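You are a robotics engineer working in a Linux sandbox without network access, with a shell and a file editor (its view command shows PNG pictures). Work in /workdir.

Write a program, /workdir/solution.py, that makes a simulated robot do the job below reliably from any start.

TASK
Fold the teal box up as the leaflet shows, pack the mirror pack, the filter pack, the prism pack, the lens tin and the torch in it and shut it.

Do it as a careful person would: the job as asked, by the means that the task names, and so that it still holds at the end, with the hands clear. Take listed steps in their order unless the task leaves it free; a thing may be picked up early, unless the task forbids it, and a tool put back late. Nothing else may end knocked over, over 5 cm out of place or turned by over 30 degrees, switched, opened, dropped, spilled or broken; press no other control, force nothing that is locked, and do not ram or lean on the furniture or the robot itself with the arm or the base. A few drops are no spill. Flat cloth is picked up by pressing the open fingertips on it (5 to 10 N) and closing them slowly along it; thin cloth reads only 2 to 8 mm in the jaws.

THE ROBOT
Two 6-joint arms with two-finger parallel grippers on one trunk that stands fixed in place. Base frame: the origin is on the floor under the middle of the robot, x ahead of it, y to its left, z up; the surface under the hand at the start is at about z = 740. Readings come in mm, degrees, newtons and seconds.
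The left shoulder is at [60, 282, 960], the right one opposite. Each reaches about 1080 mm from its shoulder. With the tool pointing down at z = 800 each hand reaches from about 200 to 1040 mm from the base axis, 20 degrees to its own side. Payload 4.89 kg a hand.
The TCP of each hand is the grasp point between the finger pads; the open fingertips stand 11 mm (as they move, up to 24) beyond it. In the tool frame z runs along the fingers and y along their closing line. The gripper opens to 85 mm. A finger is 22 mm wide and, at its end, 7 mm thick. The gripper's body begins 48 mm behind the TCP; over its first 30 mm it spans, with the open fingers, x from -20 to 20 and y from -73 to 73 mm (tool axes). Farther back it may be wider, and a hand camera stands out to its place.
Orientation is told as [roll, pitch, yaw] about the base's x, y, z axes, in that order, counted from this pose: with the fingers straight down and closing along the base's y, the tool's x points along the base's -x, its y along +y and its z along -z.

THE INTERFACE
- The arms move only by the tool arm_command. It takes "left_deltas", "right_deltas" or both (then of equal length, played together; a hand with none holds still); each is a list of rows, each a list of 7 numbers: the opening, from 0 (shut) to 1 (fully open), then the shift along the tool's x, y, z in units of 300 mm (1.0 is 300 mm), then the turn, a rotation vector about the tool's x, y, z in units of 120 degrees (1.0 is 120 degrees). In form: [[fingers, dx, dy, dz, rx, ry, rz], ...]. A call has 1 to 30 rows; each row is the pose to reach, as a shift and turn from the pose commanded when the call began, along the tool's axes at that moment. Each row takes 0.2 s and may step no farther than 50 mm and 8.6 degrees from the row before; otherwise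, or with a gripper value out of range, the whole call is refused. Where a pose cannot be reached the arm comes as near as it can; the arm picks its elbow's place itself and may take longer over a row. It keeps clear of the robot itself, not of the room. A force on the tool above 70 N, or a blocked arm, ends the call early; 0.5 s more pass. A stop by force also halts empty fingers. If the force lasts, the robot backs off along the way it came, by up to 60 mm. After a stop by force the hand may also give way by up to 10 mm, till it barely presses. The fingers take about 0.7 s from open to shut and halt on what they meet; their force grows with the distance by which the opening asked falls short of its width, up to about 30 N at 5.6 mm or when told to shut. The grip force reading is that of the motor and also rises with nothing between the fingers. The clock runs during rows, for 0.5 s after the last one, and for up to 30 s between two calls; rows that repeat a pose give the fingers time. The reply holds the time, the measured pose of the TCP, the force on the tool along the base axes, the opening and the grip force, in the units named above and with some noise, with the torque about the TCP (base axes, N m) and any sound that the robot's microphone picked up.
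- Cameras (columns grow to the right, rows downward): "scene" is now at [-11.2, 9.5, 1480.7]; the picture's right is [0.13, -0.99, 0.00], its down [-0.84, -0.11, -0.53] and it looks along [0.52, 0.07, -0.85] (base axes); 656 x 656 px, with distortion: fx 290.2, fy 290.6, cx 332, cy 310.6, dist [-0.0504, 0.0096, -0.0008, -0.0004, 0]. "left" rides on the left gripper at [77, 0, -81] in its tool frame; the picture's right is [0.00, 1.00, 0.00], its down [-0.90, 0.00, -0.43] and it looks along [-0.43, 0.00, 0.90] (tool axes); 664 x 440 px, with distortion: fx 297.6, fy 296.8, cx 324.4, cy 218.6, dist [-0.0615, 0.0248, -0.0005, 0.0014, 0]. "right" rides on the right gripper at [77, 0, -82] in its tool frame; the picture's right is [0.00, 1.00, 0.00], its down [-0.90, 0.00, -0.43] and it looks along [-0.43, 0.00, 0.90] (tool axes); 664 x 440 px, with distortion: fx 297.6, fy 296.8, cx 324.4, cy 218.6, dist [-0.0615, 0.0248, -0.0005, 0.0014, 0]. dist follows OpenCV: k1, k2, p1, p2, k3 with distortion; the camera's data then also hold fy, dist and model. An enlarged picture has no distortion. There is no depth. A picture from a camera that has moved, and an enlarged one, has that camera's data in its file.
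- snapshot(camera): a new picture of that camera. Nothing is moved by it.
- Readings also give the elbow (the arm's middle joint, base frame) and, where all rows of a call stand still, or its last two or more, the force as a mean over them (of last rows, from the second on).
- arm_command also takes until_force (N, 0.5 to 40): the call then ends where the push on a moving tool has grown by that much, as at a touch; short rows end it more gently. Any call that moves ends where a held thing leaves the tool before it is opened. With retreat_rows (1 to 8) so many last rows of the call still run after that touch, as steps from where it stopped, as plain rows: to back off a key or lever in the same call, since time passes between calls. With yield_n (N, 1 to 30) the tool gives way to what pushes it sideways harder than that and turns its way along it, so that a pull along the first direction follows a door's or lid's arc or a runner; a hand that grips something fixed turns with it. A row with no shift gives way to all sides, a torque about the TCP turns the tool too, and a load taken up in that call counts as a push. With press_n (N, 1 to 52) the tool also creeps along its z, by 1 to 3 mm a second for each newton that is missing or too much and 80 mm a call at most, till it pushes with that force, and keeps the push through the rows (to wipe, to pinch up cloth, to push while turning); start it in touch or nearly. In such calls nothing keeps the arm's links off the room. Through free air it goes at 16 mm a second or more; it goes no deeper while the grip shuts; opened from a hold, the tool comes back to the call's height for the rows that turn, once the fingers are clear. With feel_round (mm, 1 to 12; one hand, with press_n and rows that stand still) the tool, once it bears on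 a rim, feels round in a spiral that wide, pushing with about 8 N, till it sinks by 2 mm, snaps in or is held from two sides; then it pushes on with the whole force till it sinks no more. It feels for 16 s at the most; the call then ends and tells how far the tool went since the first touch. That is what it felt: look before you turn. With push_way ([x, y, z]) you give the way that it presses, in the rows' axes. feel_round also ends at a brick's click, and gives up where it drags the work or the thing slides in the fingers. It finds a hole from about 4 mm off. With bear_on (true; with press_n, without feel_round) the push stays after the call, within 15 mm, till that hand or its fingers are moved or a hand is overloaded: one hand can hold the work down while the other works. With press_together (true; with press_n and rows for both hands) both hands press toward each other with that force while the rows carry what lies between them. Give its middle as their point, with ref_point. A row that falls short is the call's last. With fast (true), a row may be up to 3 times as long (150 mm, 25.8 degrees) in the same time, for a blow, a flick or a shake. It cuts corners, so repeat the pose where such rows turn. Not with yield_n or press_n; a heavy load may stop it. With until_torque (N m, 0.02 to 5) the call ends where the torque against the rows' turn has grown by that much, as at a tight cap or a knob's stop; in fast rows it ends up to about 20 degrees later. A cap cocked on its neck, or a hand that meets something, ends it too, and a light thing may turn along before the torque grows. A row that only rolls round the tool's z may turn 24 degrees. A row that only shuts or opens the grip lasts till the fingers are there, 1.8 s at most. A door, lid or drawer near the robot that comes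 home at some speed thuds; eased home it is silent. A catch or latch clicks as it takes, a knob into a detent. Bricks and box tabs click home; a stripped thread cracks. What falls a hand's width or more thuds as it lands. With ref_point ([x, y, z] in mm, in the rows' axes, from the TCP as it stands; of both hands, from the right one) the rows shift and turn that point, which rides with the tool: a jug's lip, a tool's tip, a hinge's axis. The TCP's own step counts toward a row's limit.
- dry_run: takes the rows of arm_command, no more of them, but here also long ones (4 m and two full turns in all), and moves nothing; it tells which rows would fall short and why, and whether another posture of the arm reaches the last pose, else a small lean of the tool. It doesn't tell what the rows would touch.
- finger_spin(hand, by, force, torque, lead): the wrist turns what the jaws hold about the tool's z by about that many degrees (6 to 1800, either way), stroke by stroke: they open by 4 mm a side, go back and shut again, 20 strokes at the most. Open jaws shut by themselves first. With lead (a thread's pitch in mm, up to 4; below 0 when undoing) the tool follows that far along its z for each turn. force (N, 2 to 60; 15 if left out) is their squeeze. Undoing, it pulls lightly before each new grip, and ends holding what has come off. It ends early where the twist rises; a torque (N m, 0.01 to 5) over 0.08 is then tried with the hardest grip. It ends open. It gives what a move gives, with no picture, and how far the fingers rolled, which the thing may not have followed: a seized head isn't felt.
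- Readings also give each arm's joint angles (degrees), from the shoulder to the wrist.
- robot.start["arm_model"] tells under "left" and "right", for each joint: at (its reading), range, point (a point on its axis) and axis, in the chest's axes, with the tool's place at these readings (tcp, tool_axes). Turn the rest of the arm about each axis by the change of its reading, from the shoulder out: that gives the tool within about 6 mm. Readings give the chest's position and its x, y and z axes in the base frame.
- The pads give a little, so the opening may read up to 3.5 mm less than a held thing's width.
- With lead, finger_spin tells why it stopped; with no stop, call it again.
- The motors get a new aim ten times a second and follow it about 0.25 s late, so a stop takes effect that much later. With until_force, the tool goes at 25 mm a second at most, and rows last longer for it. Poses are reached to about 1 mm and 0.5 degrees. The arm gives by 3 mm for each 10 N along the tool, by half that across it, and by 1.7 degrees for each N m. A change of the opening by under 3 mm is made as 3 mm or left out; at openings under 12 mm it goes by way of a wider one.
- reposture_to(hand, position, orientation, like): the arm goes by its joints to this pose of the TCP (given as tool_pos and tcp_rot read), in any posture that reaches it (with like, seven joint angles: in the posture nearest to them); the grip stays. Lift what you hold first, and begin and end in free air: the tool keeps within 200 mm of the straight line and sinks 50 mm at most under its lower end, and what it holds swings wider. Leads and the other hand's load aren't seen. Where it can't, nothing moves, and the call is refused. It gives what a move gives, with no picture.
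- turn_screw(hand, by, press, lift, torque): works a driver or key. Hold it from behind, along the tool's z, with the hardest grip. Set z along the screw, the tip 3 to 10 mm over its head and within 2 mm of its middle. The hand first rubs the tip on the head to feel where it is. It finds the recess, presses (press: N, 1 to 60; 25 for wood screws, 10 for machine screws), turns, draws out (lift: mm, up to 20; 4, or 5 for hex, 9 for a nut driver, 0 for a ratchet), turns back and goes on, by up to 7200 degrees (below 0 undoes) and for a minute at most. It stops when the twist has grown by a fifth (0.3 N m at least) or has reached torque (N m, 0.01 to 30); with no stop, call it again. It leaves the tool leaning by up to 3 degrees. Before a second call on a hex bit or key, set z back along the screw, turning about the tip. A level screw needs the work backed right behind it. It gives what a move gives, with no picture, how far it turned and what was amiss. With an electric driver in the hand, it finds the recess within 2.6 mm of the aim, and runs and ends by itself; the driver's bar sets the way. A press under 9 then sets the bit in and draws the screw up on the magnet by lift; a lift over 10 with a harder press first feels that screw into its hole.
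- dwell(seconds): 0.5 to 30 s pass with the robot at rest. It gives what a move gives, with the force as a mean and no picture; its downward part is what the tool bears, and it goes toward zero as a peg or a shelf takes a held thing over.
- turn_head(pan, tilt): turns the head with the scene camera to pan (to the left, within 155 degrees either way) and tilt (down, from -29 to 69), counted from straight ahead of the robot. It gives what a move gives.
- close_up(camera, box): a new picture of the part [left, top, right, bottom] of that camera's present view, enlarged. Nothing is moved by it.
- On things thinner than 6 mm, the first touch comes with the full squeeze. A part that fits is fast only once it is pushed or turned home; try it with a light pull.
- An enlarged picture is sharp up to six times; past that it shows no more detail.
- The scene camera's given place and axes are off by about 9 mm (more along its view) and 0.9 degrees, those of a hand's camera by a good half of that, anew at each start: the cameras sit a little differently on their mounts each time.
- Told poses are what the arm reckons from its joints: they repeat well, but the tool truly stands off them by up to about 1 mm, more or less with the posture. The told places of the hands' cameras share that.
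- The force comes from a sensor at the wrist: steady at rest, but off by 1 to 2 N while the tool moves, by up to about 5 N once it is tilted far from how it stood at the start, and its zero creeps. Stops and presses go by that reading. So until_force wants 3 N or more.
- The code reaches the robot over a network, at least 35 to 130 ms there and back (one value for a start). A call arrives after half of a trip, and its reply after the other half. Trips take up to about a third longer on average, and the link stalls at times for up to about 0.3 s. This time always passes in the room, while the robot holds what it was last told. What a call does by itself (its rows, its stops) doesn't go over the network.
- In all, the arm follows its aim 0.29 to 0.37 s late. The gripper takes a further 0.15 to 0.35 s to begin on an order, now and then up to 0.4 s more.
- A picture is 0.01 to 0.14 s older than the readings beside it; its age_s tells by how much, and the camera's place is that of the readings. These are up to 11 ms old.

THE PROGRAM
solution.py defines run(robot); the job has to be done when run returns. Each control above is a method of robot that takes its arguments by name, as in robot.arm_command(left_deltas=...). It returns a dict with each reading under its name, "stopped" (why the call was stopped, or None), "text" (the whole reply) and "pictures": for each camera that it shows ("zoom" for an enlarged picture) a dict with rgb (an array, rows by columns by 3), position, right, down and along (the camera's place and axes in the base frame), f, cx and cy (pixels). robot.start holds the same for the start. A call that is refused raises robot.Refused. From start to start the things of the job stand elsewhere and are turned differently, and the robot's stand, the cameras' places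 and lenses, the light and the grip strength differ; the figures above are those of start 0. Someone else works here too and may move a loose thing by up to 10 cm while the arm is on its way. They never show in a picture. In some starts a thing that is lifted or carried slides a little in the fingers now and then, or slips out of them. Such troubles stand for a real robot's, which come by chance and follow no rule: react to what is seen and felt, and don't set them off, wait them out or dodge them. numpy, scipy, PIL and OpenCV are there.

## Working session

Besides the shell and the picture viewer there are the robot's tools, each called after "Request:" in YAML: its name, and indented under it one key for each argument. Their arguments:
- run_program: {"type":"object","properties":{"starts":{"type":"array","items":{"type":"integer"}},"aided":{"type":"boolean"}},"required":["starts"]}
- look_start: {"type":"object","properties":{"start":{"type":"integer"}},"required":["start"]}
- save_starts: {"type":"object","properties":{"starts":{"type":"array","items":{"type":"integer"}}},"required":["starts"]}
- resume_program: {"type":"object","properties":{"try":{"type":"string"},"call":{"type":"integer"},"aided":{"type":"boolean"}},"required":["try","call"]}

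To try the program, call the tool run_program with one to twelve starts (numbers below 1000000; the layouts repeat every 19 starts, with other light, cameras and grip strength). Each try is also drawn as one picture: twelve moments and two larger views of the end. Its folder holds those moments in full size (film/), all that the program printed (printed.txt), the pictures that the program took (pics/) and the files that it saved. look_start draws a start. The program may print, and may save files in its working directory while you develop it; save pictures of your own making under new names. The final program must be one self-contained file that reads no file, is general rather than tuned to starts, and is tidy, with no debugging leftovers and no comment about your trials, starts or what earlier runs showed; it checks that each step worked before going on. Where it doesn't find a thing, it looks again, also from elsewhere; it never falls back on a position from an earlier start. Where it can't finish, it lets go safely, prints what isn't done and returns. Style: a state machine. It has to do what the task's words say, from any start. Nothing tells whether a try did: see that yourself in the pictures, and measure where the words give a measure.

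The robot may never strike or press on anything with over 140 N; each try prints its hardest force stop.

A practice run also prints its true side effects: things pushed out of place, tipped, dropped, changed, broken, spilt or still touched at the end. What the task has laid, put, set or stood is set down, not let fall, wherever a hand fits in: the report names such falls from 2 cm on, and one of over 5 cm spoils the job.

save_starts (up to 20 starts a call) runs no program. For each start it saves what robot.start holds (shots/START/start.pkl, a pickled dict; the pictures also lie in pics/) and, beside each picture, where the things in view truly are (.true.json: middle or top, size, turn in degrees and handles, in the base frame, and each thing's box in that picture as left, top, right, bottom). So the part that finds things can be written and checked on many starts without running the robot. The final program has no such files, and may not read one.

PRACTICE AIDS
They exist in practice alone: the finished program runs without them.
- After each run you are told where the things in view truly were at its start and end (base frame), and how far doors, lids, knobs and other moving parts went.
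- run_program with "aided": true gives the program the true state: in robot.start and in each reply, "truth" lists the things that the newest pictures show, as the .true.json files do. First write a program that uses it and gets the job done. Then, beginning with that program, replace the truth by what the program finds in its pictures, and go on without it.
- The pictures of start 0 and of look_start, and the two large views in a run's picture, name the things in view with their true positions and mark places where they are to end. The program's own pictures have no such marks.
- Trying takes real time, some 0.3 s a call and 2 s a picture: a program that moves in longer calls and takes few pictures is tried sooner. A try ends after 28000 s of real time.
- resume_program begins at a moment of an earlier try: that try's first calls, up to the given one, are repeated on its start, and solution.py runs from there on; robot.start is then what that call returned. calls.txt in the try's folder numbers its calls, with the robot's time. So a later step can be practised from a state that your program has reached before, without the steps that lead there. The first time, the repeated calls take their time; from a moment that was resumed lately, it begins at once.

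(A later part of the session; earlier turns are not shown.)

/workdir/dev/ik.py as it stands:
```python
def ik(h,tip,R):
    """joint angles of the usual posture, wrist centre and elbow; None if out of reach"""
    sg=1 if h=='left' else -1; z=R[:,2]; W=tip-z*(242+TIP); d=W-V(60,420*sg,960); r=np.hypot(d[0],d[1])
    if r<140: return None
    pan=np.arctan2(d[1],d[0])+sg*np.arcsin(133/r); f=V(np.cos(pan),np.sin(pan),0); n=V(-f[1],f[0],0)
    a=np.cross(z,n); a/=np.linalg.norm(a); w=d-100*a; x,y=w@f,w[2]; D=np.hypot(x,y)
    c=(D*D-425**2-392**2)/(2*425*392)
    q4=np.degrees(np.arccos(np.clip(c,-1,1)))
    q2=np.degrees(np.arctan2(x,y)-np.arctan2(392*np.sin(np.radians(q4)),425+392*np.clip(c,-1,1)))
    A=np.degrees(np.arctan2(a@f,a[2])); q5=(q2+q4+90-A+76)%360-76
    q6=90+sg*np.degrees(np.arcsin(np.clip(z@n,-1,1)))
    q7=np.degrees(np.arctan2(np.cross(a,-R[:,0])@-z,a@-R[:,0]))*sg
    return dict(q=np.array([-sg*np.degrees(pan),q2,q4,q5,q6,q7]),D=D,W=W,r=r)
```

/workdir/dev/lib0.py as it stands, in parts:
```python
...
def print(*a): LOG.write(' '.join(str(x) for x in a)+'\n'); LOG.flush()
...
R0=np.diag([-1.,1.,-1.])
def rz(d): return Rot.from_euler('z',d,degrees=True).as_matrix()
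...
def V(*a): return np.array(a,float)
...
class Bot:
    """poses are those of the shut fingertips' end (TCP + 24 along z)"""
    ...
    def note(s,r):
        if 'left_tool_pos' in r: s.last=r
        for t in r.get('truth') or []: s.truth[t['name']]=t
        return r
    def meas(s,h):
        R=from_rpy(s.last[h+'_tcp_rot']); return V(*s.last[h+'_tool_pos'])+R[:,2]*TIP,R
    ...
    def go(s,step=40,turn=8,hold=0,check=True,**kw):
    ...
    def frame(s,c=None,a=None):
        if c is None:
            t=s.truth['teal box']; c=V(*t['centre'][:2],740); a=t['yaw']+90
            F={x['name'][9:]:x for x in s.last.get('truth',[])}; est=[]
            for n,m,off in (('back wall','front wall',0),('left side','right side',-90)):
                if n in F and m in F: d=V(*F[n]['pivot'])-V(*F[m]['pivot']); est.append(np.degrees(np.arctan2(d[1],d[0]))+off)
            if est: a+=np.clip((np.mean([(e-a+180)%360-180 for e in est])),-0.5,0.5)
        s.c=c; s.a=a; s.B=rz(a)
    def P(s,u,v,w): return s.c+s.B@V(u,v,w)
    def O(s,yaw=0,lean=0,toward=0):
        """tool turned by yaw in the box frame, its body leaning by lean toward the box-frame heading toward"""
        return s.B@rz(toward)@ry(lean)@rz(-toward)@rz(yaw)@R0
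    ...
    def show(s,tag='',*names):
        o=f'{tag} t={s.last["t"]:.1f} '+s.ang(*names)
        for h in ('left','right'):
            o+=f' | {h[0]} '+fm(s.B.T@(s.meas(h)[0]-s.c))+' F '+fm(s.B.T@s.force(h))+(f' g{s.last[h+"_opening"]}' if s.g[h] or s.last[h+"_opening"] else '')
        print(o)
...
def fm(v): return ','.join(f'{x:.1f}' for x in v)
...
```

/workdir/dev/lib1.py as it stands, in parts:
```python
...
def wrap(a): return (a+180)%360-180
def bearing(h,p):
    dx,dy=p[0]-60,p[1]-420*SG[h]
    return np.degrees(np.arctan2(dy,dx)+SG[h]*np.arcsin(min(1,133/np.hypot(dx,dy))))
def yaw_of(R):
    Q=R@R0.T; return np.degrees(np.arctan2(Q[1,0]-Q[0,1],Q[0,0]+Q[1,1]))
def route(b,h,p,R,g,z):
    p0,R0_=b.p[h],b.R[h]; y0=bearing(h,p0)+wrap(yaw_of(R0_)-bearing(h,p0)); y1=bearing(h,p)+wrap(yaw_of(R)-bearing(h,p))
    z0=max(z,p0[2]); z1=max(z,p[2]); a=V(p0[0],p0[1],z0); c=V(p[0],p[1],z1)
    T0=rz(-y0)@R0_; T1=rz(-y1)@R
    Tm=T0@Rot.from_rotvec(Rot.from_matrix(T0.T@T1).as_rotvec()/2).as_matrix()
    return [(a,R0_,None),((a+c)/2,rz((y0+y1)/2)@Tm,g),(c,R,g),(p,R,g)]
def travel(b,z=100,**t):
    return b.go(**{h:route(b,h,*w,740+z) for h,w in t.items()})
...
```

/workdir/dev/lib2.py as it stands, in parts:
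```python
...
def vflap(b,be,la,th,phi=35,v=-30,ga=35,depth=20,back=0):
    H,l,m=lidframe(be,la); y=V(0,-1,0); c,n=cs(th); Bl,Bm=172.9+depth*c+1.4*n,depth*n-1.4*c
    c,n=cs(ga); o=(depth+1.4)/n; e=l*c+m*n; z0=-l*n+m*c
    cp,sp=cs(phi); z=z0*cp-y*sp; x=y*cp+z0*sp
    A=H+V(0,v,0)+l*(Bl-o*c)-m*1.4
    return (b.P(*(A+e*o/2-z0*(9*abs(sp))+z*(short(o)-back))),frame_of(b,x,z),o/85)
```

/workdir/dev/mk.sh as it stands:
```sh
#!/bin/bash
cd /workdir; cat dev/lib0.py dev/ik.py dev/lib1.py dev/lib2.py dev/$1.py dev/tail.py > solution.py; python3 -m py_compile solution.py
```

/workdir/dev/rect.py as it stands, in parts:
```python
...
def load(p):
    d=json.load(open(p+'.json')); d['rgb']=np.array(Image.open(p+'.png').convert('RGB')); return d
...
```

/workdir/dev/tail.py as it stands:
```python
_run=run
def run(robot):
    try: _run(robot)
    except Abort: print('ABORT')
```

View /tmp/m.png

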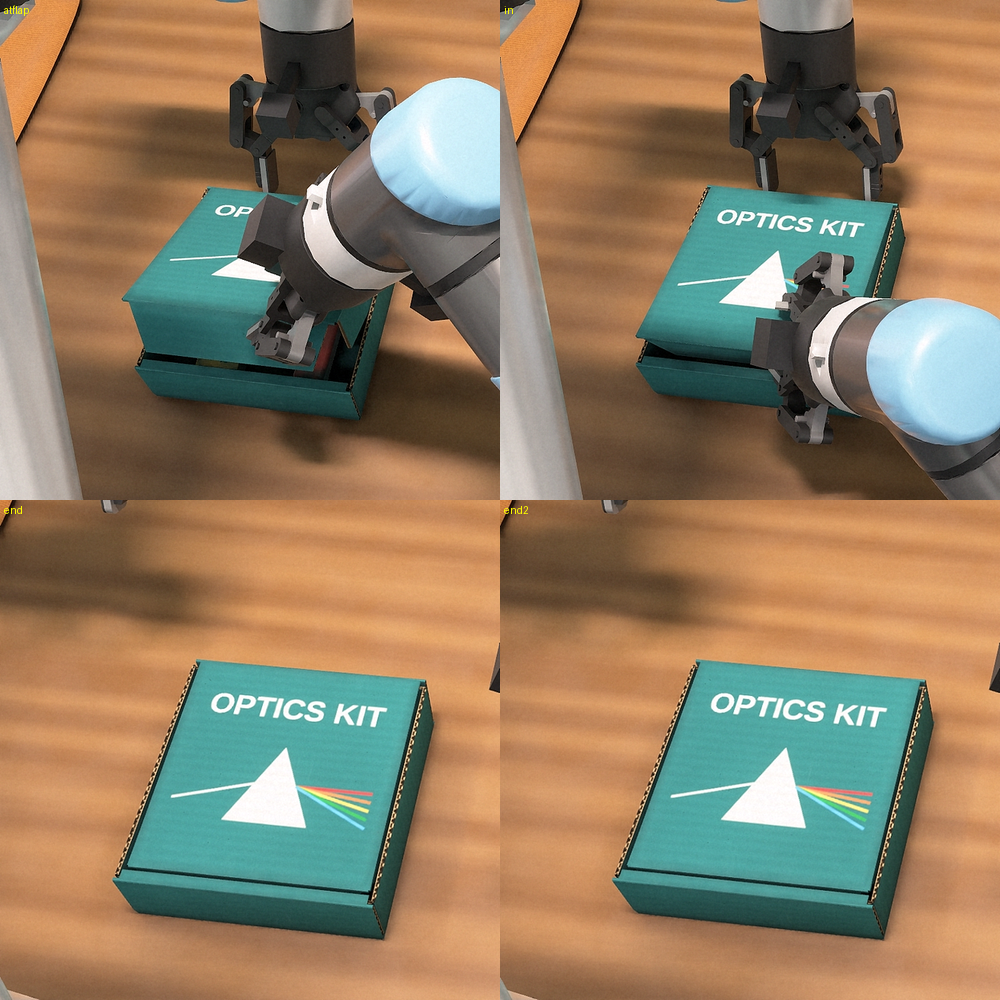

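```bash
cd /workdir
cat > /tmp/lay.py <<'E'
import json,glob,pickle,numpy as np
from PIL import Image
W=Image.new('RGB',(5*400,4*300))
for s in range(19):
    d=pickle.load(open(f'shots/{s}/start.pkl','rb'))
    im=Image.fromarray(d['pictures']['scene']['rgb']).crop((60,110,600,470)).resize((400,267),Image.LANCZOS)
    W.paste(im,((s%5)*400,(s//5)*300))
    T={}
    for f in glob.glob(f'shots/{s}/**/*.true.json',recursive=True):
        for t in json.load(open(f)): T[t['name']]=t
    b=T['teal box']; tr=T.get('cream goods tray',{})
    print(s,b['centre'],b['yaw']+90,'tray',tr.get('centre'),tr.get('yaw'),'head',d['head pan, tilt'] if 'head pan, tilt' in d else '',d['left_tool_pos'],d['right_tool_pos'],[k for k in T if not k.startswith('teal') and k not in('mirror pack','filter pack','prism pack','lens tin','torch','cream goods tray')])
W.save('/tmp/m.png')
print(d.keys()); print({k:v for k,v in d['pictures']['left'].items() if k!='rgb'})
E
python3 /tmp/lay.py
```

```text
Traceback (most recent call last):
  File "/tmp/lay.py", line 10, in <module>
    for t in json.load(open(f)): T[t['name']]=t
                                   ~^^^^^^^^
TypeError: string indices must be integers, not 'str'
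```

View /tmp/m.png

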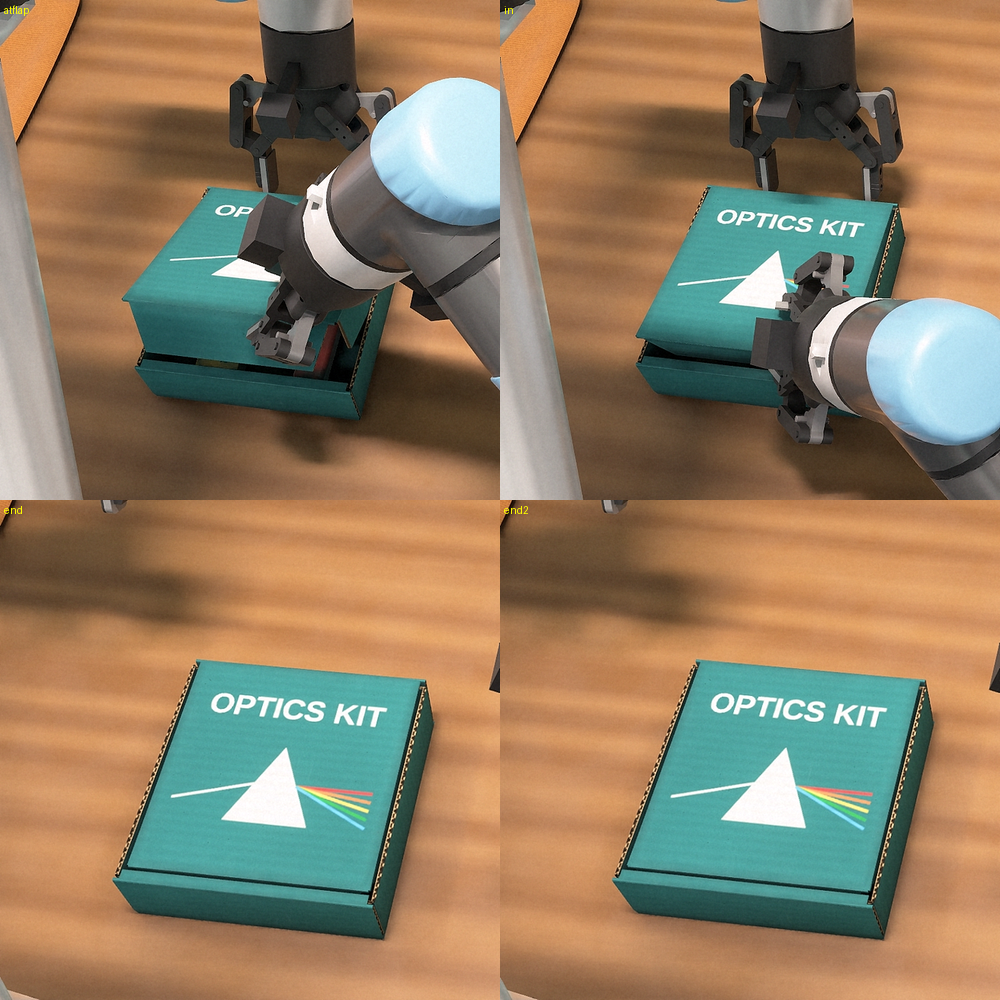

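```bash
cd /workdir; find shots/0 -type f; head -c 600 shots/0/pics/*scene.true.json; echo; python3 - <<'E'
import pickle
d=pickle.load(open('/workdir/shots/0/start.pkl','rb'))
print(d.keys()); print({k:v for k,v in d['pictures']['left'].items() if k!='rgb'}); print({k:v for k,v in d['pictures']['scene'].items() if k!='rgb'})
E
cat > dev/truth.py <<'E'
import json,glob,pickle,numpy as np
def truth(s):
    T={}
    for f in glob.glob(f'/workdir/shots/{s}/**/*.true.json',recursive=True):
        d=json.load(open(f)); d=d['things'] if isinstance(d,dict) else d
        for t in d: T.setdefault(t['name'],t)
    return T
def start(s): return pickle.load(open(f'/workdir/shots/{s}/start.pkl','rb'))
E
cat > /tmp/lay.py <<'E'
import sys; sys.path.insert(0,'/workdir/dev')
from truth import *
from PIL import Image
W=Image.new('RGB',(5*400,4*270))
for s in range(19):
    d=start(s); T=truth(s)
    im=Image.fromarray(d['pictures']['scene']['rgb']).crop((60,110,600,470)).resize((400,267),Image.LANCZOS)
    W.paste(im,((s%5)*400,(s//5)*270))
    b=T['teal box']; tr=T.get('cream goods tray',{})
    print(s,b['centre'],b['yaw']+90,'tray',tr.get('centre'),tr.get('yaw'),'L',np.round(d['left_tool_pos']),'R',np.round(d['right_tool_pos']),[(k,T[k].get('centre')) for k in T if not k.startswith('teal') and k not in('mirror pack','filter pack','prism pack','lens tin','torch','cream goods tray','blue cloth','grey tray')])
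W.save('/tmp/m.png')
E
python3 /tmp/lay.py
```

```text
shots/0/start.pkl
shots/0/pics/000_scene.png
shots/0/pics/000_left.json
shots/0/pics/000_left.png
shots/0/pics/000_scene.json
shots/0/pics/000_scene.true.json
shots/0/pics/000_right.true.json
shots/0/pics/000_right.png
shots/0/pics/000_left.true.json
shots/0/pics/000_right.json
{"time_s": 0.0, "things": [{"name": "teal box", "centre": [476.0, 216.0, 741.0], "size": [173.0, 183.0, 3.0], "yaw": -80.0, "tilt": 0, "foot_top_z": [740.0, 743.0], "box": [260, 277, 319, 328]}, {"name": "mirror pack", "centre": [486.0, -93.0, 753.0], "size": [55.0, 40.0, 18.0], "yaw": -90.0, "tilt": 0, "foot_top_z": [744.0, 762.0], "box": [380, 297, 400, 312]}, {"name": "teal box inside", "top": [478.0, 216.0, 743.0], "size": [146.0, 146.0], "yaw": -80.0}, {"name": "filter pack", "centre": [486.0, -183.0, 752.0], "size": [50.0, 36.0, 17.0], "yaw": -90.0, "tilt": 0, "foot_top_z": [744.0, 761.0
dict_keys(['stopped', 'text', 't', 'left_tool_pos', 'left_tcp_rot', 'left_wrist_force', 'left_moment', 'left_opening', 'left_finger_force', 'left_joint angles', 'left_elbow', 'right_tool_pos', 'right_tcp_rot', 'right_wrist_force', 'right_moment', 'right_opening', 'right_finger_force', 'right_joint angles', 'right_elbow', 'chest position', 'chest axes', 'head pan, tilt', 'pictures', 'arm_model'])
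{'position': array([ 575.4,  287.4, 1156.1]), 'right': array([-9.e-04,  1.e+00,  5.e-04]), 'down': array([9.029e-01, 6.000e-04, 4.298e-01]), 'along': array([ 4.298e-01,  9.000e-04, -9.029e-01]), 'f': 297.6, 'cx': 324.4, 'cy': 218.6, 'fy': 296.8, 'dist': array([-0.0615,  0.0248, -0.0005,  0.0014,  0.    ]), 'model': 'radial', 'age_s': 0.034}
{'position': array([ -11.2,    9.5, 1480.7]), 'right': array([ 0.1255, -0.9921,  0.    ]), 'down': array([-0.8436, -0.1067, -0.5263]), 'along': array([ 0.5221,  0.066 , -0.8503]), 'f': 290.2, 'cx': 332.0, 'cy': 310.6, 'fy': 290.6, 'dist': array([-0.0504,  0.0096, -0.0008, -0.0004,  0.    ]), 'model': 'radial', 'age_s': 0.032}
0 [476.0, 216.0, 741.0] 10.0 tray [401.0, -138.0, 746.0] -90.0 L [ 653.  288. 1075.] R [ 557. -222.  994.] []
1 [392.0, 234.0, 741.0] 16.0 tray None None L [621. 184. 993.] R [ 558. -318. 1080.] []
2 [455.0, 183.0, 741.0] -18.0 tray None None L [669. 290. 975.] R [ 591. -315. 1046.] []
3 [400.0, 193.0, 741.0] 21.0 tray None None L [ 622.  210. 1036.] R [ 611. -332.  998.] []
4 [391.0, 214.0, 741.0] 21.0 tray None None L [ 616.  204. 1004.] R [ 638. -397. 1080.] []
5 [512.0, 309.0, 741.0] 39.0 tray [500.0, -33.0, 746.0] -20.0 L [ 539.  386. 1052.] R [ 538. -159. 1034.] []
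6 [494.0, 92.0, 741.0] 40.0 tray None None L [ 604.   72. 1035.] R [ 479. -439. 1063.] []
7 [420.0, 222.0, 741.0] 43.0 tray None None L [ 516.  218. 1034.] R [ 627. -305. 1016.] [('kit box leaflet', [885.0, -165.0, 873.0])]
8 [535.0, 177.0, 741.0] 7.0 tray None None L [ 596.  237. 1014.] R [ 584. -248. 1040.] []
9 [570.0, 220.0, 741.0] 7.0 tray None None L [545. 129. 978.] R [ 624. -357.  993.] []
10 [405.0, 253.0, 741.0] 13.0 tray [404.0, -7.0, 746.0] -89.0 L [ 650.  462. 1080.] R [644. -62. 972.] [('kit box leaflet', [935.0, -115.0, 873.0])]
11 [548.0, 189.0, 741.0] 66.0 tray [442.0, -173.0, 746.0] -83.0 L [596. 182. 977.] R [ 543. -286.  990.] []
12 [447.0, 221.0, 741.0] 32.0 tray None None L [ 591.  199. 1065.] R [ 641. -357. 1028.] []
13 [478.0, 216.0, 741.0] -11.0 tray None None L [610. 321. 990.] R [ 620. -279. 1032.] []
14 [530.0, 247.0, 741.0] -32.0 tray None None L [ 594.  194. 1009.] R [ 570. -275. 1061.] []
15 [436.0, 217.0, 741.0] 5.0 tray None None L [ 625.  330. 1075.] R [ 624. -282. 1016.] [('kit box leaflet', [889.0, -174.0, 873.0])]
16 [508.0, 238.0, 741.0] 114.0 tray None None L [ 608.  235. 1034.] R [ 487. -277. 1078.] []
17 [526.0, 225.0, 741.0] 20.0 tray None None L [ 590.  212. 1066.] R [ 704. -258.  980.] [('kit box leaflet', [885.0, -165.0, 873.0])]
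18 [517.0, 192.0, 741.0] 124.0 tray None None L [ 521.  207. 1034.] R [ 697. -352. 1003.] [('kit box leaflet', [939.0, -206.0, 873.0])]
```

View /tmp/m.png

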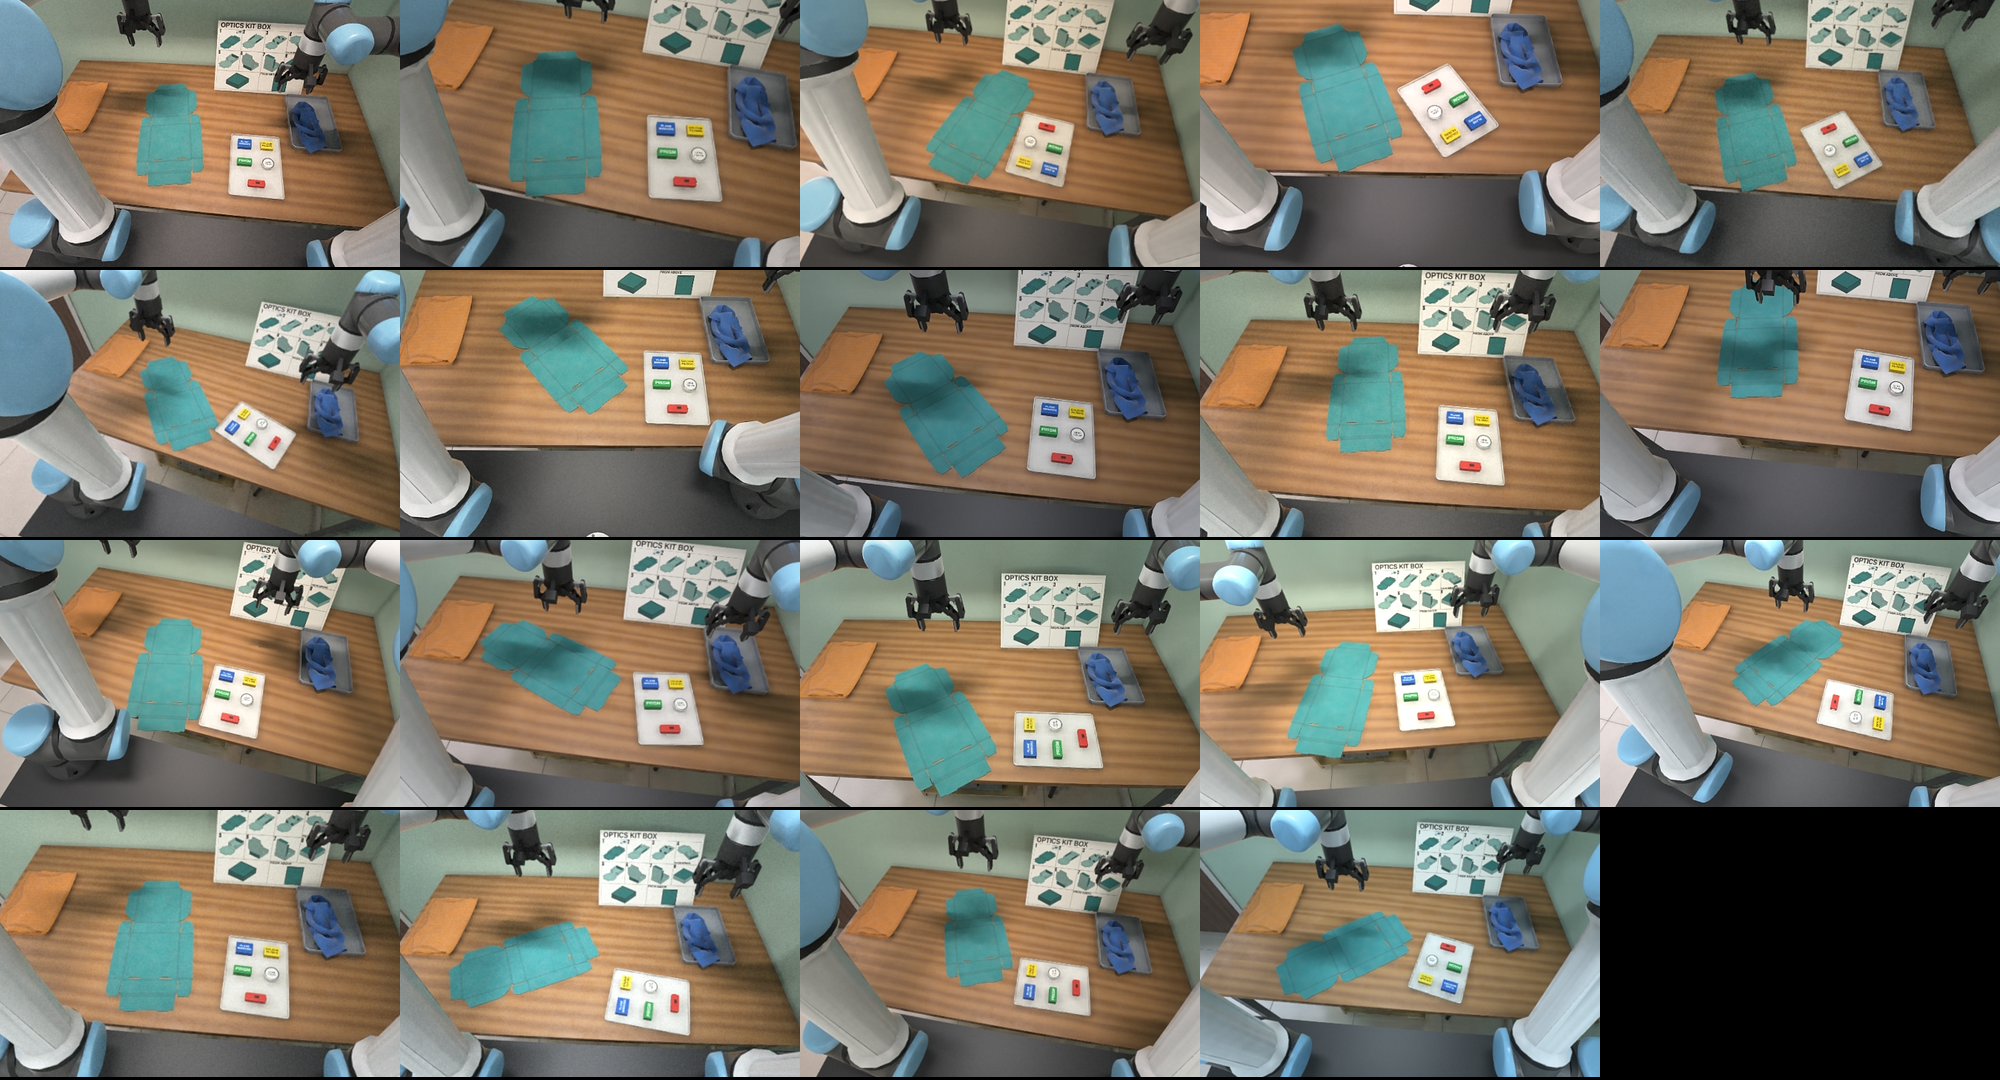

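```bash
cd /workdir; cat > dev/e20.py <<'E'
import pickle
def run(robot):
    b=Bot(robot); b.frame(); D=[]
    def shot(h,tag,u,v,w,yaw):
        R=b.O(yaw); p=b.P(u,v,w); q=wrap(yaw_of(R)-bearing(h,p))
        if abs(q)>165: R=rz(np.sign(q)*165-q)@R
        b.go(hold=1,step=48,turn=8.4,**{h:route(b,h,p,R,1,900)[1:3]+[(p,R,1)]})
        r=b.note(robot.snapshot(camera=h)); D.append((h,tag,r['pictures'][h],r['truth'],r[h+'_tool_pos'],r[h+'_tcp_rot'])); print(tag,r['t'],fm(b.meas(h)[0]-p))
    shot('left','A',75,0,290,-90); shot('left','B',170,0,200,0); shot('left','C',0,0,220,90)
    travel(b,z=250,left=(V(450,560,990),R0,1))
    shot('right','D',40,0,280,90); shot('right','E',-40,-30,200,0)
    t=b.truth.get('mirror pack') or b.truth.get('torch') or b.truth.get('filter pack')
    c,a=b.c.copy(),b.a; b.frame(V(430,-130,740),0); shot('right','tray',0,0,260,0)
    for n in ('lens tin','torch'):
        if n in b.truth:
            b.frame(V(*b.truth[n]['centre'][:2],740),0); shot('right',n,0,0,130,0)
    pickle.dump(D,open('views.pkl','wb'))
    b.frame(c,a)
    R=b.O(90,20,-90); travel(b,right=(b.P(0,-30,20),R,0))
    r=b.go(step=4,until_force=4,right=(b.P(0,-30,-2),)); print(r['text']); b.show('touch')
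    r=b.note(robot.arm_command(right_deltas=[[0]*7]*3,press_n=30,bear_on=True,push_way=list(map(float,b.R['right'].T@V(0,0,-1))))); print(r['text']); b.show('bear')
    travel(b,left=(b.P(0,160,15),b.O(-90),1)); b.show('left near')
    r=b.go(step=4,until_force=4,left=(b.P(0,160,-20),)); print(r['text']); b.show('left touch')
    b.note(robot.dwell(seconds=1)); b.show('after')
    b.go(check=False,left=(b.P(0,160,60),)); b.show('left up')
    r=b.note(robot.arm_command(right_deltas=[[0,*map(float,b.R['right'].T@V(0,0,k/300)),0,0,0] for k in (15,30)])); print(r['text']); b.show('right up')
E
dev/mk.sh e20
```

```text
(no output)
```

Request:
run_program:
  starts: [1,5,7,14]
  aided: true

```text
start 1: the program crashed; ended at 3 s after 2 calls; force stops 0; side effects: none; picture: runs/039_start1/film.png
truly, at the start (base frame, mm): teal box middle [392.0, 234.0, 741.0], turned -74.0 degrees; mirror pack middle [473.0, -91.0, 753.0], turned -82.0 degrees; teal box inside top [393.0, 234.0, 743.0], turned -74.0 degrees; filter pack middle [486.0, -180.0, 752.0], turned -82.0 degrees; prism pack middle [389.0, -104.0, 755.0], turned -82.0 degrees; lens tin middle [402.0, -193.0, 753.0], turned -82.0 degrees; torch middle [311.0, -160.0, 753.0], turned -82.0 degrees; teal box right lid wing middle [640.0, 200.0, 741.0], turned to 0.0 degrees (shut 90.0, open 0.0); teal box right back ear middle [533.0, 159.0, 741.0], turned to 0.0 degrees (shut 90.0, open 0.0); teal box lid middle [609.0, 296.0, 741.0], turned to 0.0 degrees (shut 90.0, open 0.0); teal box back wall middle [503.0, 266.0, 741.0], turned to -0.0 degrees (shut 90.0, open 0.0); teal box lid flap middle [711.0, 325.0, 741.0], turned to 0.0 degrees (shut 90.0, open 0.0); blue cloth middle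 [611.0, -358.0, 766.0], its own corners [[733.0, -355.0, 745.0], [625.0, -395.0, 745.0], [490.0, -385.0, 764.0], [623.0, -365.0, 792.0]], 20% lying open; teal box right side middle [422.0, 127.0, 741.0], turned to 0.0 degrees (shut 90.0, open 0.0); teal box left lid wing middle [585.0, 393.0, 741.0], turned to 0.0 degrees (shut 90.0, open 0.0); teal box left back ear middle [472.0, 372.0, 741.0], turned to 0.0 degrees (shut 90.0, open 0.0)
truly, at the end (base frame, mm): teal box middle [392.0, 234.0, 741.0], turned -74.0 degrees; mirror pack middle [473.0, -91.0, 753.0], turned -82.0 degrees; teal box inside top [393.0, 234.0, 743.0], turned -74.0 degrees; filter pack middle [486.0, -180.0, 752.0], turned -82.0 degrees; prism pack middle [389.0, -104.0, 755.0], turned -82.0 degrees; lens tin middle [402.0, -193.0, 753.0], turned -82.0 degrees; torch middle [311.0, -160.0, 753.0], turned -82.0 degrees; teal box back wall middle [503.0, 266.0, 741.0], turned to -0.0 degrees (shut 90.0, open 0.0); blue cloth middle [611.0, -358.0, 766.0], its own corners [[733.0, -355.0, 745.0], [625.0, -395.0, 745.0], [490.0, -385.0, 764.0], [623.0, -365.0, 792.0]], 20% lying open; teal box right back ear middle [533.0, 159.0, 741.0], turned to 0.0 degrees (shut 90.0, open 0.0); teal box left back ear middle [472.0, 372.0, 741.0], turned to 0.0 degrees (shut 90.0, open 0.0); teal box right side middle [422.0, 127.0, 741.0], turned to 0.0 degrees (shut 90.0, open 0.0); teal box left side middle [362.0, 340.0, 741.0], turned to 0.0 degrees (shut 90.0, open 0.0); teal box lid middle [609.0, 296.0, 741.0], turned to 0.0 degrees (shut 90.0, open 0.0); grey tray middle [635.0, -385.0, 752.0], turned -180.0 degrees; teal box right lid wing middle [640.0, 200.0, 741.0], turned to 0.0 degrees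 (shut 90.0, open 0.0)
truly, parts that move: teal box right lid wing turns from 90 (shut) to 0 (open) degrees: 0 at the start, 0 to 0 on the way, 0 at the end; teal box right back ear turns from 90 (shut) to 0 (open) degrees: 0 at the start, 0 to 0 on the way, 0 at the end; teal box lid turns from 90 (shut) to 0 (open) degrees: 0 at the start, 0 to 0 on the way, 0 at the end; teal box back wall turns from 90 (shut) to 0 (open) degrees: -0 at the start, -0 to -0 on the way, -0 at the end; teal box lid flap turns from 90 (shut) to 0 (open) degrees: 0 at the start, 0 to 0 on the way, 0 at the end; teal box right side turns from 90 (shut) to 0 (open) degrees: 0 at the start, 0 to 0 on the way, 0 at the end; teal box left lid wing turns from 90 (shut) to 0 (open) degrees: 0 at the start, 0 to 0 on the way, 0 at the end; teal box left back ear turns from 90 (shut) to 0 (open) degrees: 0 at the start, 0 to 0 on the way, 0 at the end
Traceback (most recent call last):
  File "solution.py", line 343, in run
    try: _run(robot)
         ~~~~^^^^^^^
  File "solution.py", line 323, in run
    shot('left','A',75,0,290,-90); shot('left','B',170,0,200,0); shot('left','C',0,0,220,90)
    ~~~~^^^^^^^^^^^^^^^^^^^^^^^^^
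  File "solution.py", line 322, in shot
    r=b.note(robot.snapshot(camera=h)); D.append((h,tag,r['pictures'][h],r['truth'],r[h+'_tool_pos'],r[h+'_tcp_rot'])); print(tag,r['t'],fm(b.meas(h)[0]-p))
                                                                                    ~^^^^^^^^^^^^^^^
KeyError: 'left_tool_pos'

start 5: the program crashed; ended at 3 s after 2 calls; force stops 0; side effects: none; picture: runs/039_start5/film.png
truly, at the start (base frame, mm): teal box middle [512.0, 309.0, 741.0], turned -51.0 degrees; mirror pack middle [486.0, 62.0, 753.0], turned -20.0 degrees; teal box inside top [513.0, 310.0, 743.0], turned -51.0 degrees; filter pack middle [571.0, 32.0, 752.0], turned -20.0 degrees; prism pack middle [458.0, -18.0, 755.0], turned -20.0 degrees; lens tin middle [543.0, -49.0, 753.0], turned -20.0 degrees; torch middle [472.0, -113.0, 753.0], turned -20.0 degrees; teal box back wall middle [601.0, 382.0, 741.0], turned to -0.0 degrees (shut 90.0, open 0.0); cream goods tray middle [500.0, -33.0, 746.0], turned -20.0 degrees; teal box left back ear middle [531.0, 467.0, 741.0], turned to 0.0 degrees (shut 90.0, open 0.0); teal box left side middle [442.0, 394.0, 741.0], turned to 0.0 degrees (shut 90.0, open 0.0); teal box right back ear middle [671.0, 296.0, 741.0], turned to 0.0 degrees (shut 90.0, open 0.0); teal box lid middle [687.0, 452.0, 741.0], turned to 0.0 degrees (shut 90.0, open 0.0); blue cloth middle [711.0, -309.0, 766.0], its own corners [[833.0, -305.0, 745.0], [725.0, -345.0, 745.0], [590.0, -335.0, 764.0], [723.0, -315.0, 792.0]], 20% lying open; teal box right side middle [582.0, 223.0, 741.0], turned to 0.0 degrees (shut 90.0, open 0.0); teal box left lid wing middle [626.0, 532.0, 741.0], turned to 0.0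 degrees (shut 90.0, open 0.0)
truly, at the end (base frame, mm): teal box middle [512.0, 309.0, 741.0], turned -51.0 degrees; mirror pack middle [486.0, 62.0, 753.0], turned -20.0 degrees; teal box inside top [513.0, 310.0, 743.0], turned -51.0 degrees; filter pack middle [571.0, 32.0, 752.0], turned -20.0 degrees; prism pack middle [458.0, -18.0, 755.0], turned -20.0 degrees; lens tin middle [543.0, -49.0, 753.0], turned -20.0 degrees; torch middle [472.0, -113.0, 753.0], turned -20.0 degrees; teal box back wall middle [601.0, 382.0, 741.0], turned to -0.0 degrees (shut 90.0, open 0.0); cream goods tray middle [500.0, -33.0, 746.0], turned -20.0 degrees; teal box left back ear middle [531.0, 467.0, 741.0], turned to 0.0 degrees (shut 90.0, open 0.0); teal box right back ear middle [671.0, 296.0, 741.0], turned to 0.0 degrees (shut 90.0, open 0.0); teal box left side middle [442.0, 394.0, 741.0], turned to 0.0 degrees (shut 90.0, open 0.0); teal box right side middle [582.0, 223.0, 741.0], turned to 0.0 degrees (shut 90.0, open 0.0); teal box lid middle [687.0, 452.0, 741.0], turned to 0.0 degrees (shut 90.0, open 0.0); blue cloth middle [711.0, -309.0, 766.0], its own corners [[833.0, -305.0, 745.0], [725.0, -345.0, 745.0], [590.0, -335.0, 764.0], [723.0, -315.0, 792.0]], 20% lying open; teal box left lid wing middle [626.0, 532.0, 741.0], turned to 0.0 degrees (shut 90.0, open 0.0)
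truly, parts that move: teal box back wall turns from 90 (shut) to 0 (open) degrees: -0 at the start, -0 to -0 on the way, -0 at the end; teal box left back ear turns from 90 (shut) to 0 (open) degrees: 0 at the start, 0 to 0 on the way, 0 at the end; teal box left side turns from 90 (shut) to 0 (open) degrees: 0 at the start, 0 to 0 on the way, 0 at the end; teal box right back ear turns from 90 (shut) to 0 (open) degrees: 0 at the start, 0 to 0 on the way, 0 at the end; teal box lid turns from 90 (shut) to 0 (open) degrees: 0 at the start, 0 to 0 on the way, 0 at the end; teal box right side turns from 90 (shut) to 0 (open) degrees: 0 at the start, 0 to 0 on the way, 0 at the end; teal box left lid wing turns from 90 (shut) to 0 (open) degrees: 0 at the start, 0 to 0 on the way, 0 at the end
Traceback (most recent call last):
  File "solution.py", line 343, in run
    try: _run(robot)
         ~~~~^^^^^^^
  File "solution.py", line 323, in run
    shot('left','A',75,0,290,-90); shot('left','B',170,0,200,0); shot('left','C',0,0,220,90)
    ~~~~^^^^^^^^^^^^^^^^^^^^^^^^^
  File "solution.py", line 322, in shot
    r=b.note(robot.snapshot(camera=h)); D.append((h,tag,r['pictures'][h],r['truth'],r[h+'_tool_pos'],r[h+'_tcp_rot'])); print(tag,r['t'],fm(b.meas(h)[0]-p))
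                                                                                    ~^^^^^^^^^^^^^^^
KeyError: 'left_tool_pos'

start 7: the program crashed; ended at 2 s after 2 calls; force stops 0; side effects: none; picture: runs/039_start7/film.png
truly, at the start (base frame, mm): teal box middle [420.0, 222.0, 741.0], turned -47.0 degrees; mirror pack middle [482.0, -100.0, 753.0], turned -93.0 degrees; teal box inside top [421.0, 223.0, 743.0], turned -47.0 degrees; filter pack middle [478.0, -190.0, 752.0], turned -93.0 degrees; prism pack middle [397.0, -96.0, 755.0], turned -93.0 degrees; lens tin middle [393.0, -186.0, 753.0], turned -93.0 degrees; torch middle [310.0, -137.0, 753.0], turned -93.0 degrees; blue cloth middle [611.0, -359.0, 766.0], its own corners [[733.0, -355.0, 745.0], [625.0, -395.0, 745.0], [490.0, -385.0, 764.0], [623.0, -365.0, 792.0]], 20% lying open; grey tray middle [635.0, -385.0, 752.0], turned 180.0 degrees; teal box right back ear middle [580.0, 220.0, 741.0], turned to 0.0 degrees (shut 90.0, open 0.0); teal box right side middle [495.0, 141.0, 741.0], turned to 0.0 degrees (shut 90.0, open 0.0); teal box back wall middle [505.0, 301.0, 741.0], turned to -0.0 degrees (shut 90.0, open 0.0); teal box right lid wing middle [657.0, 305.0, 741.0], turned to 0.0 degrees (shut 90.0, open 0.0); teal box lid middle [586.0, 376.0, 741.0], turned to 0.0 degrees (shut 90.0, open 0.0); kit box leaflet middle [885.0, -165.0, 873.0], turned -90.0 degrees; teal box left back ear middle [429.0, 382.0, 741.0], turned to 0.0 degrees (shut 90.0, open 0.0)
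truly, at the end (base frame, mm): teal box middle [420.0, 222.0, 741.0], turned -47.0 degrees; mirror pack middle [482.0, -100.0, 753.0], turned -93.0 degrees; teal box inside top [421.0, 223.0, 743.0], turned -47.0 degrees; filter pack middle [478.0, -190.0, 752.0], turned -93.0 degrees; prism pack middle [397.0, -96.0, 755.0], turned -93.0 degrees; lens tin middle [393.0, -186.0, 753.0], turned -93.0 degrees; torch middle [310.0, -137.0, 753.0], turned -93.0 degrees; blue cloth middle [611.0, -359.0, 766.0], its own corners [[733.0, -355.0, 745.0], [625.0, -395.0, 745.0], [490.0, -385.0, 764.0], [623.0, -365.0, 792.0]], 20% lying open; grey tray middle [635.0, -385.0, 752.0], turned 180.0 degrees; teal box back wall middle [505.0, 301.0, 741.0], turned to -0.0 degrees (shut 90.0, open 0.0); teal box right back ear middle [580.0, 220.0, 741.0], turned to 0.0 degrees (shut 90.0, open 0.0); teal box left back ear middle [429.0, 382.0, 741.0], turned to 0.0 degrees (shut 90.0, open 0.0); teal box right side middle [495.0, 141.0, 741.0], turned to 0.0 degrees (shut 90.0, open 0.0); teal box left side middle [345.0, 303.0, 741.0], turned to 0.0 degrees (shut 90.0, open 0.0); kit box leaflet middle [885.0, -165.0, 873.0], turned -90.0 degrees; teal box lid middle [586.0, 376.0, 741.0], turned to 0.0 degrees (shut 90.0, open 0.0)
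truly, parts that move: teal box right back ear turns from 90 (shut) to 0 (open) degrees: 0 at the start, 0 to 0 on the way, 0 at the end; teal box right side turns from 90 (shut) to 0 (open) degrees: 0 at the start, 0 to 0 on the way, 0 at the end; teal box back wall turns from 90 (shut) to 0 (open) degrees: -0 at the start, -0 to -0 on the way, -0 at the end; teal box right lid wing turns from 90 (shut) to 0 (open) degrees: 0 at the start, 0 to 0 on the way, 0 at the end; teal box lid turns from 90 (shut) to 0 (open) degrees: 0 at the start, 0 to 0 on the way, 0 at the end; teal box left back ear turns from 90 (shut) to 0 (open) degrees: 0 at the start, 0 to 0 on the way, 0 at the end; teal box left side turns from 90 (shut) to 0 (open) degrees: 0 at the start, 0 to 0 on the way, 0 at the end
Traceback (most recent call last):
  File "solution.py", line 343, in run
    try: _run(robot)
         ~~~~^^^^^^^
  File "solution.py", line 323, in run
    shot('left','A',75,0,290,-90); shot('left','B',170,0,200,0); shot('left','C',0,0,220,90)
    ~~~~^^^^^^^^^^^^^^^^^^^^^^^^^
  File "solution.py", line 322, in shot
    r=b.note(robot.snapshot(camera=h)); D.append((h,tag,r['pictures'][h],r['truth'],r[h+'_tool_pos'],r[h+'_tcp_rot'])); print(tag,r['t'],fm(b.meas(h)[0]-p))
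                                                                                    ~^^^^^^^^^^^^^^^
KeyError: 'left_tool_pos'

start 14: the program crashed; ended at 5 s after 2 calls; force stops 0; side effects: none; picture: runs/039_start14/film.png
truly, at the start (base frame, mm): teal box middle [530.0, 247.0, 741.0], turned -122.0 degrees; mirror pack middle [443.0, -186.0, 753.0], turned 178.0 degrees; teal box inside top [531.0, 246.0, 743.0], turned -122.0 degrees; filter pack middle [353.0, -184.0, 752.0], turned 178.0 degrees; prism pack middle [446.0, -101.0, 755.0], turned 178.0 degrees; lens tin middle [356.0, -99.0, 753.0], turned 178.0 degrees; torch middle [404.0, -15.0, 753.0], turned 178.0 degrees; teal box back wall middle [628.0, 186.0, 741.0], turned to -0.0 degrees (shut 90.0, open 0.0); teal box right back ear middle [569.0, 92.0, 741.0], turned to 0.0 degrees (shut 90.0, open 0.0); teal box left back ear middle [686.0, 280.0, 741.0], turned to 0.0 degrees (shut 90.0, open 0.0); teal box right side middle [471.0, 153.0, 741.0], turned to 0.0 degrees (shut 90.0, open 0.0); teal box lid middle [722.0, 127.0, 741.0], turned to 0.0 degrees (shut 90.0, open 0.0); teal box left side middle [588.0, 341.0, 741.0], turned to 0.0 degrees (shut 90.0, open 0.0); teal box right lid wing middle [671.0, 40.0, 741.0], turned to 0.0 degrees (shut 90.0, open 0.0); blue cloth middle [661.0, -359.0, 766.0], its own corners [[783.0, -355.0, 745.0], [675.0, -395.0, 745.0], [540.0, -385.0, 764.0], [673.0, -365.0, 792.0]], 20% lying open; teal box left lid wing middle [778.0, 211.0, 741.0], turned to 0.0 degrees (shut 90.0, open 0.0)
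truly, at the end (base frame, mm): teal box middle [530.0, 247.0, 741.0], turned -122.0 degrees; mirror pack middle [443.0, -186.0, 753.0], turned 178.0 degrees; teal box inside top [531.0, 246.0, 743.0], turned -122.0 degrees; filter pack middle [353.0, -184.0, 752.0], turned 178.0 degrees; prism pack middle [446.0, -101.0, 755.0], turned 178.0 degrees; lens tin middle [356.0, -99.0, 753.0], turned 178.0 degrees; torch middle [404.0, -15.0, 753.0], turned 178.0 degrees; teal box back wall middle [628.0, 186.0, 741.0], turned to -0.0 degrees (shut 90.0, open 0.0); blue cloth middle [661.0, -359.0, 766.0], its own corners [[783.0, -355.0, 745.0], [675.0, -395.0, 745.0], [540.0, -385.0, 764.0], [673.0, -365.0, 792.0]], 20% lying open; teal box left back ear middle [686.0, 280.0, 741.0], turned to 0.0 degrees (shut 90.0, open 0.0); teal box right back ear middle [569.0, 92.0, 741.0], turned to 0.0 degrees (shut 90.0, open 0.0); teal box left side middle [588.0, 341.0, 741.0], turned to 0.0 degrees (shut 90.0, open 0.0); teal box right side middle [471.0, 153.0, 741.0], turned to 0.0 degrees (shut 90.0, open 0.0); teal box lid middle [722.0, 127.0, 741.0], turned to 0.0 degrees (shut 90.0, open 0.0); grey tray middle [685.0, -385.0, 752.0], turned 180.0 degrees; teal box left lid wing middle [778.0, 211.0, 741.0], turned to 0.0 degrees (shut 90.0, open 0.0)
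truly, parts that move: teal box back wall turns from 90 (shut) to 0 (open) degrees: -0 at the start, -0 to -0 on the way, -0 at the end; teal box right back ear turns from 90 (shut) to 0 (open) degrees: 0 at the start, 0 to 0 on the way, 0 at the end; teal box left back ear turns from 90 (shut) to 0 (open) degrees: 0 at the start, 0 to 0 on the way, 0 at the end; teal box right side turns from 90 (shut) to 0 (open) degrees: 0 at the start, 0 to 0 on the way, 0 at the end; teal box lid turns from 90 (shut) to 0 (open) degrees: 0 at the start, 0 to 0 on the way, 0 at the end; teal box left side turns from 90 (shut) to 0 (open) degrees: 0 at the start, 0 to 0 on the way, 0 at the end; teal box right lid wing turns from 90 (shut) to 0 (open) degrees: 0 at the start, 0 to 0 on the way, 0 at the end; teal box left lid wing turns from 90 (shut) to 0 (open) degrees: 0 at the start, 0 to 0 on the way, 0 at the end
Traceback (most recent call last):
  File "solution.py", line 343, in run
    try: _run(robot)
         ~~~~^^^^^^^
  File "solution.py", line 323, in run
    shot('left','A',75,0,290,-90); shot('left','B',170,0,200,0); shot('left','C',0,0,220,90)
    ~~~~^^^^^^^^^^^^^^^^^^^^^^^^^
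  File "solution.py", line 322, in shot
    r=b.note(robot.snapshot(camera=h)); D.append((h,tag,r['pictures'][h],r['truth'],r[h+'_tool_pos'],r[h+'_tcp_rot'])); print(tag,r['t'],fm(b.meas(h)[0]-p))
                                                                                    ~^^^^^^^^^^^^^^^
KeyError: 'left_tool_pos'
```

```bash
cd /workdir; ls runs | tail -4; cat runs/039*/log.txt | grep -v '^left_\|^right_\|^chest\|^head\|^t:' | cut -c1-330
```

```text
039_start1
039_start14
039_start5
039_start7
```

```bash
cd /workdir; sed -i "s/r\[h+'_tool_pos'\],r\[h+'_tcp_rot'\]/b.last[h+'_tool_pos'],b.last[h+'_tcp_rot']/; s/print(tag,r\['t'\]/print(tag,b.last['t']/" dev/e20.py; dev/mk.sh e20
```

```text
(no output)
```

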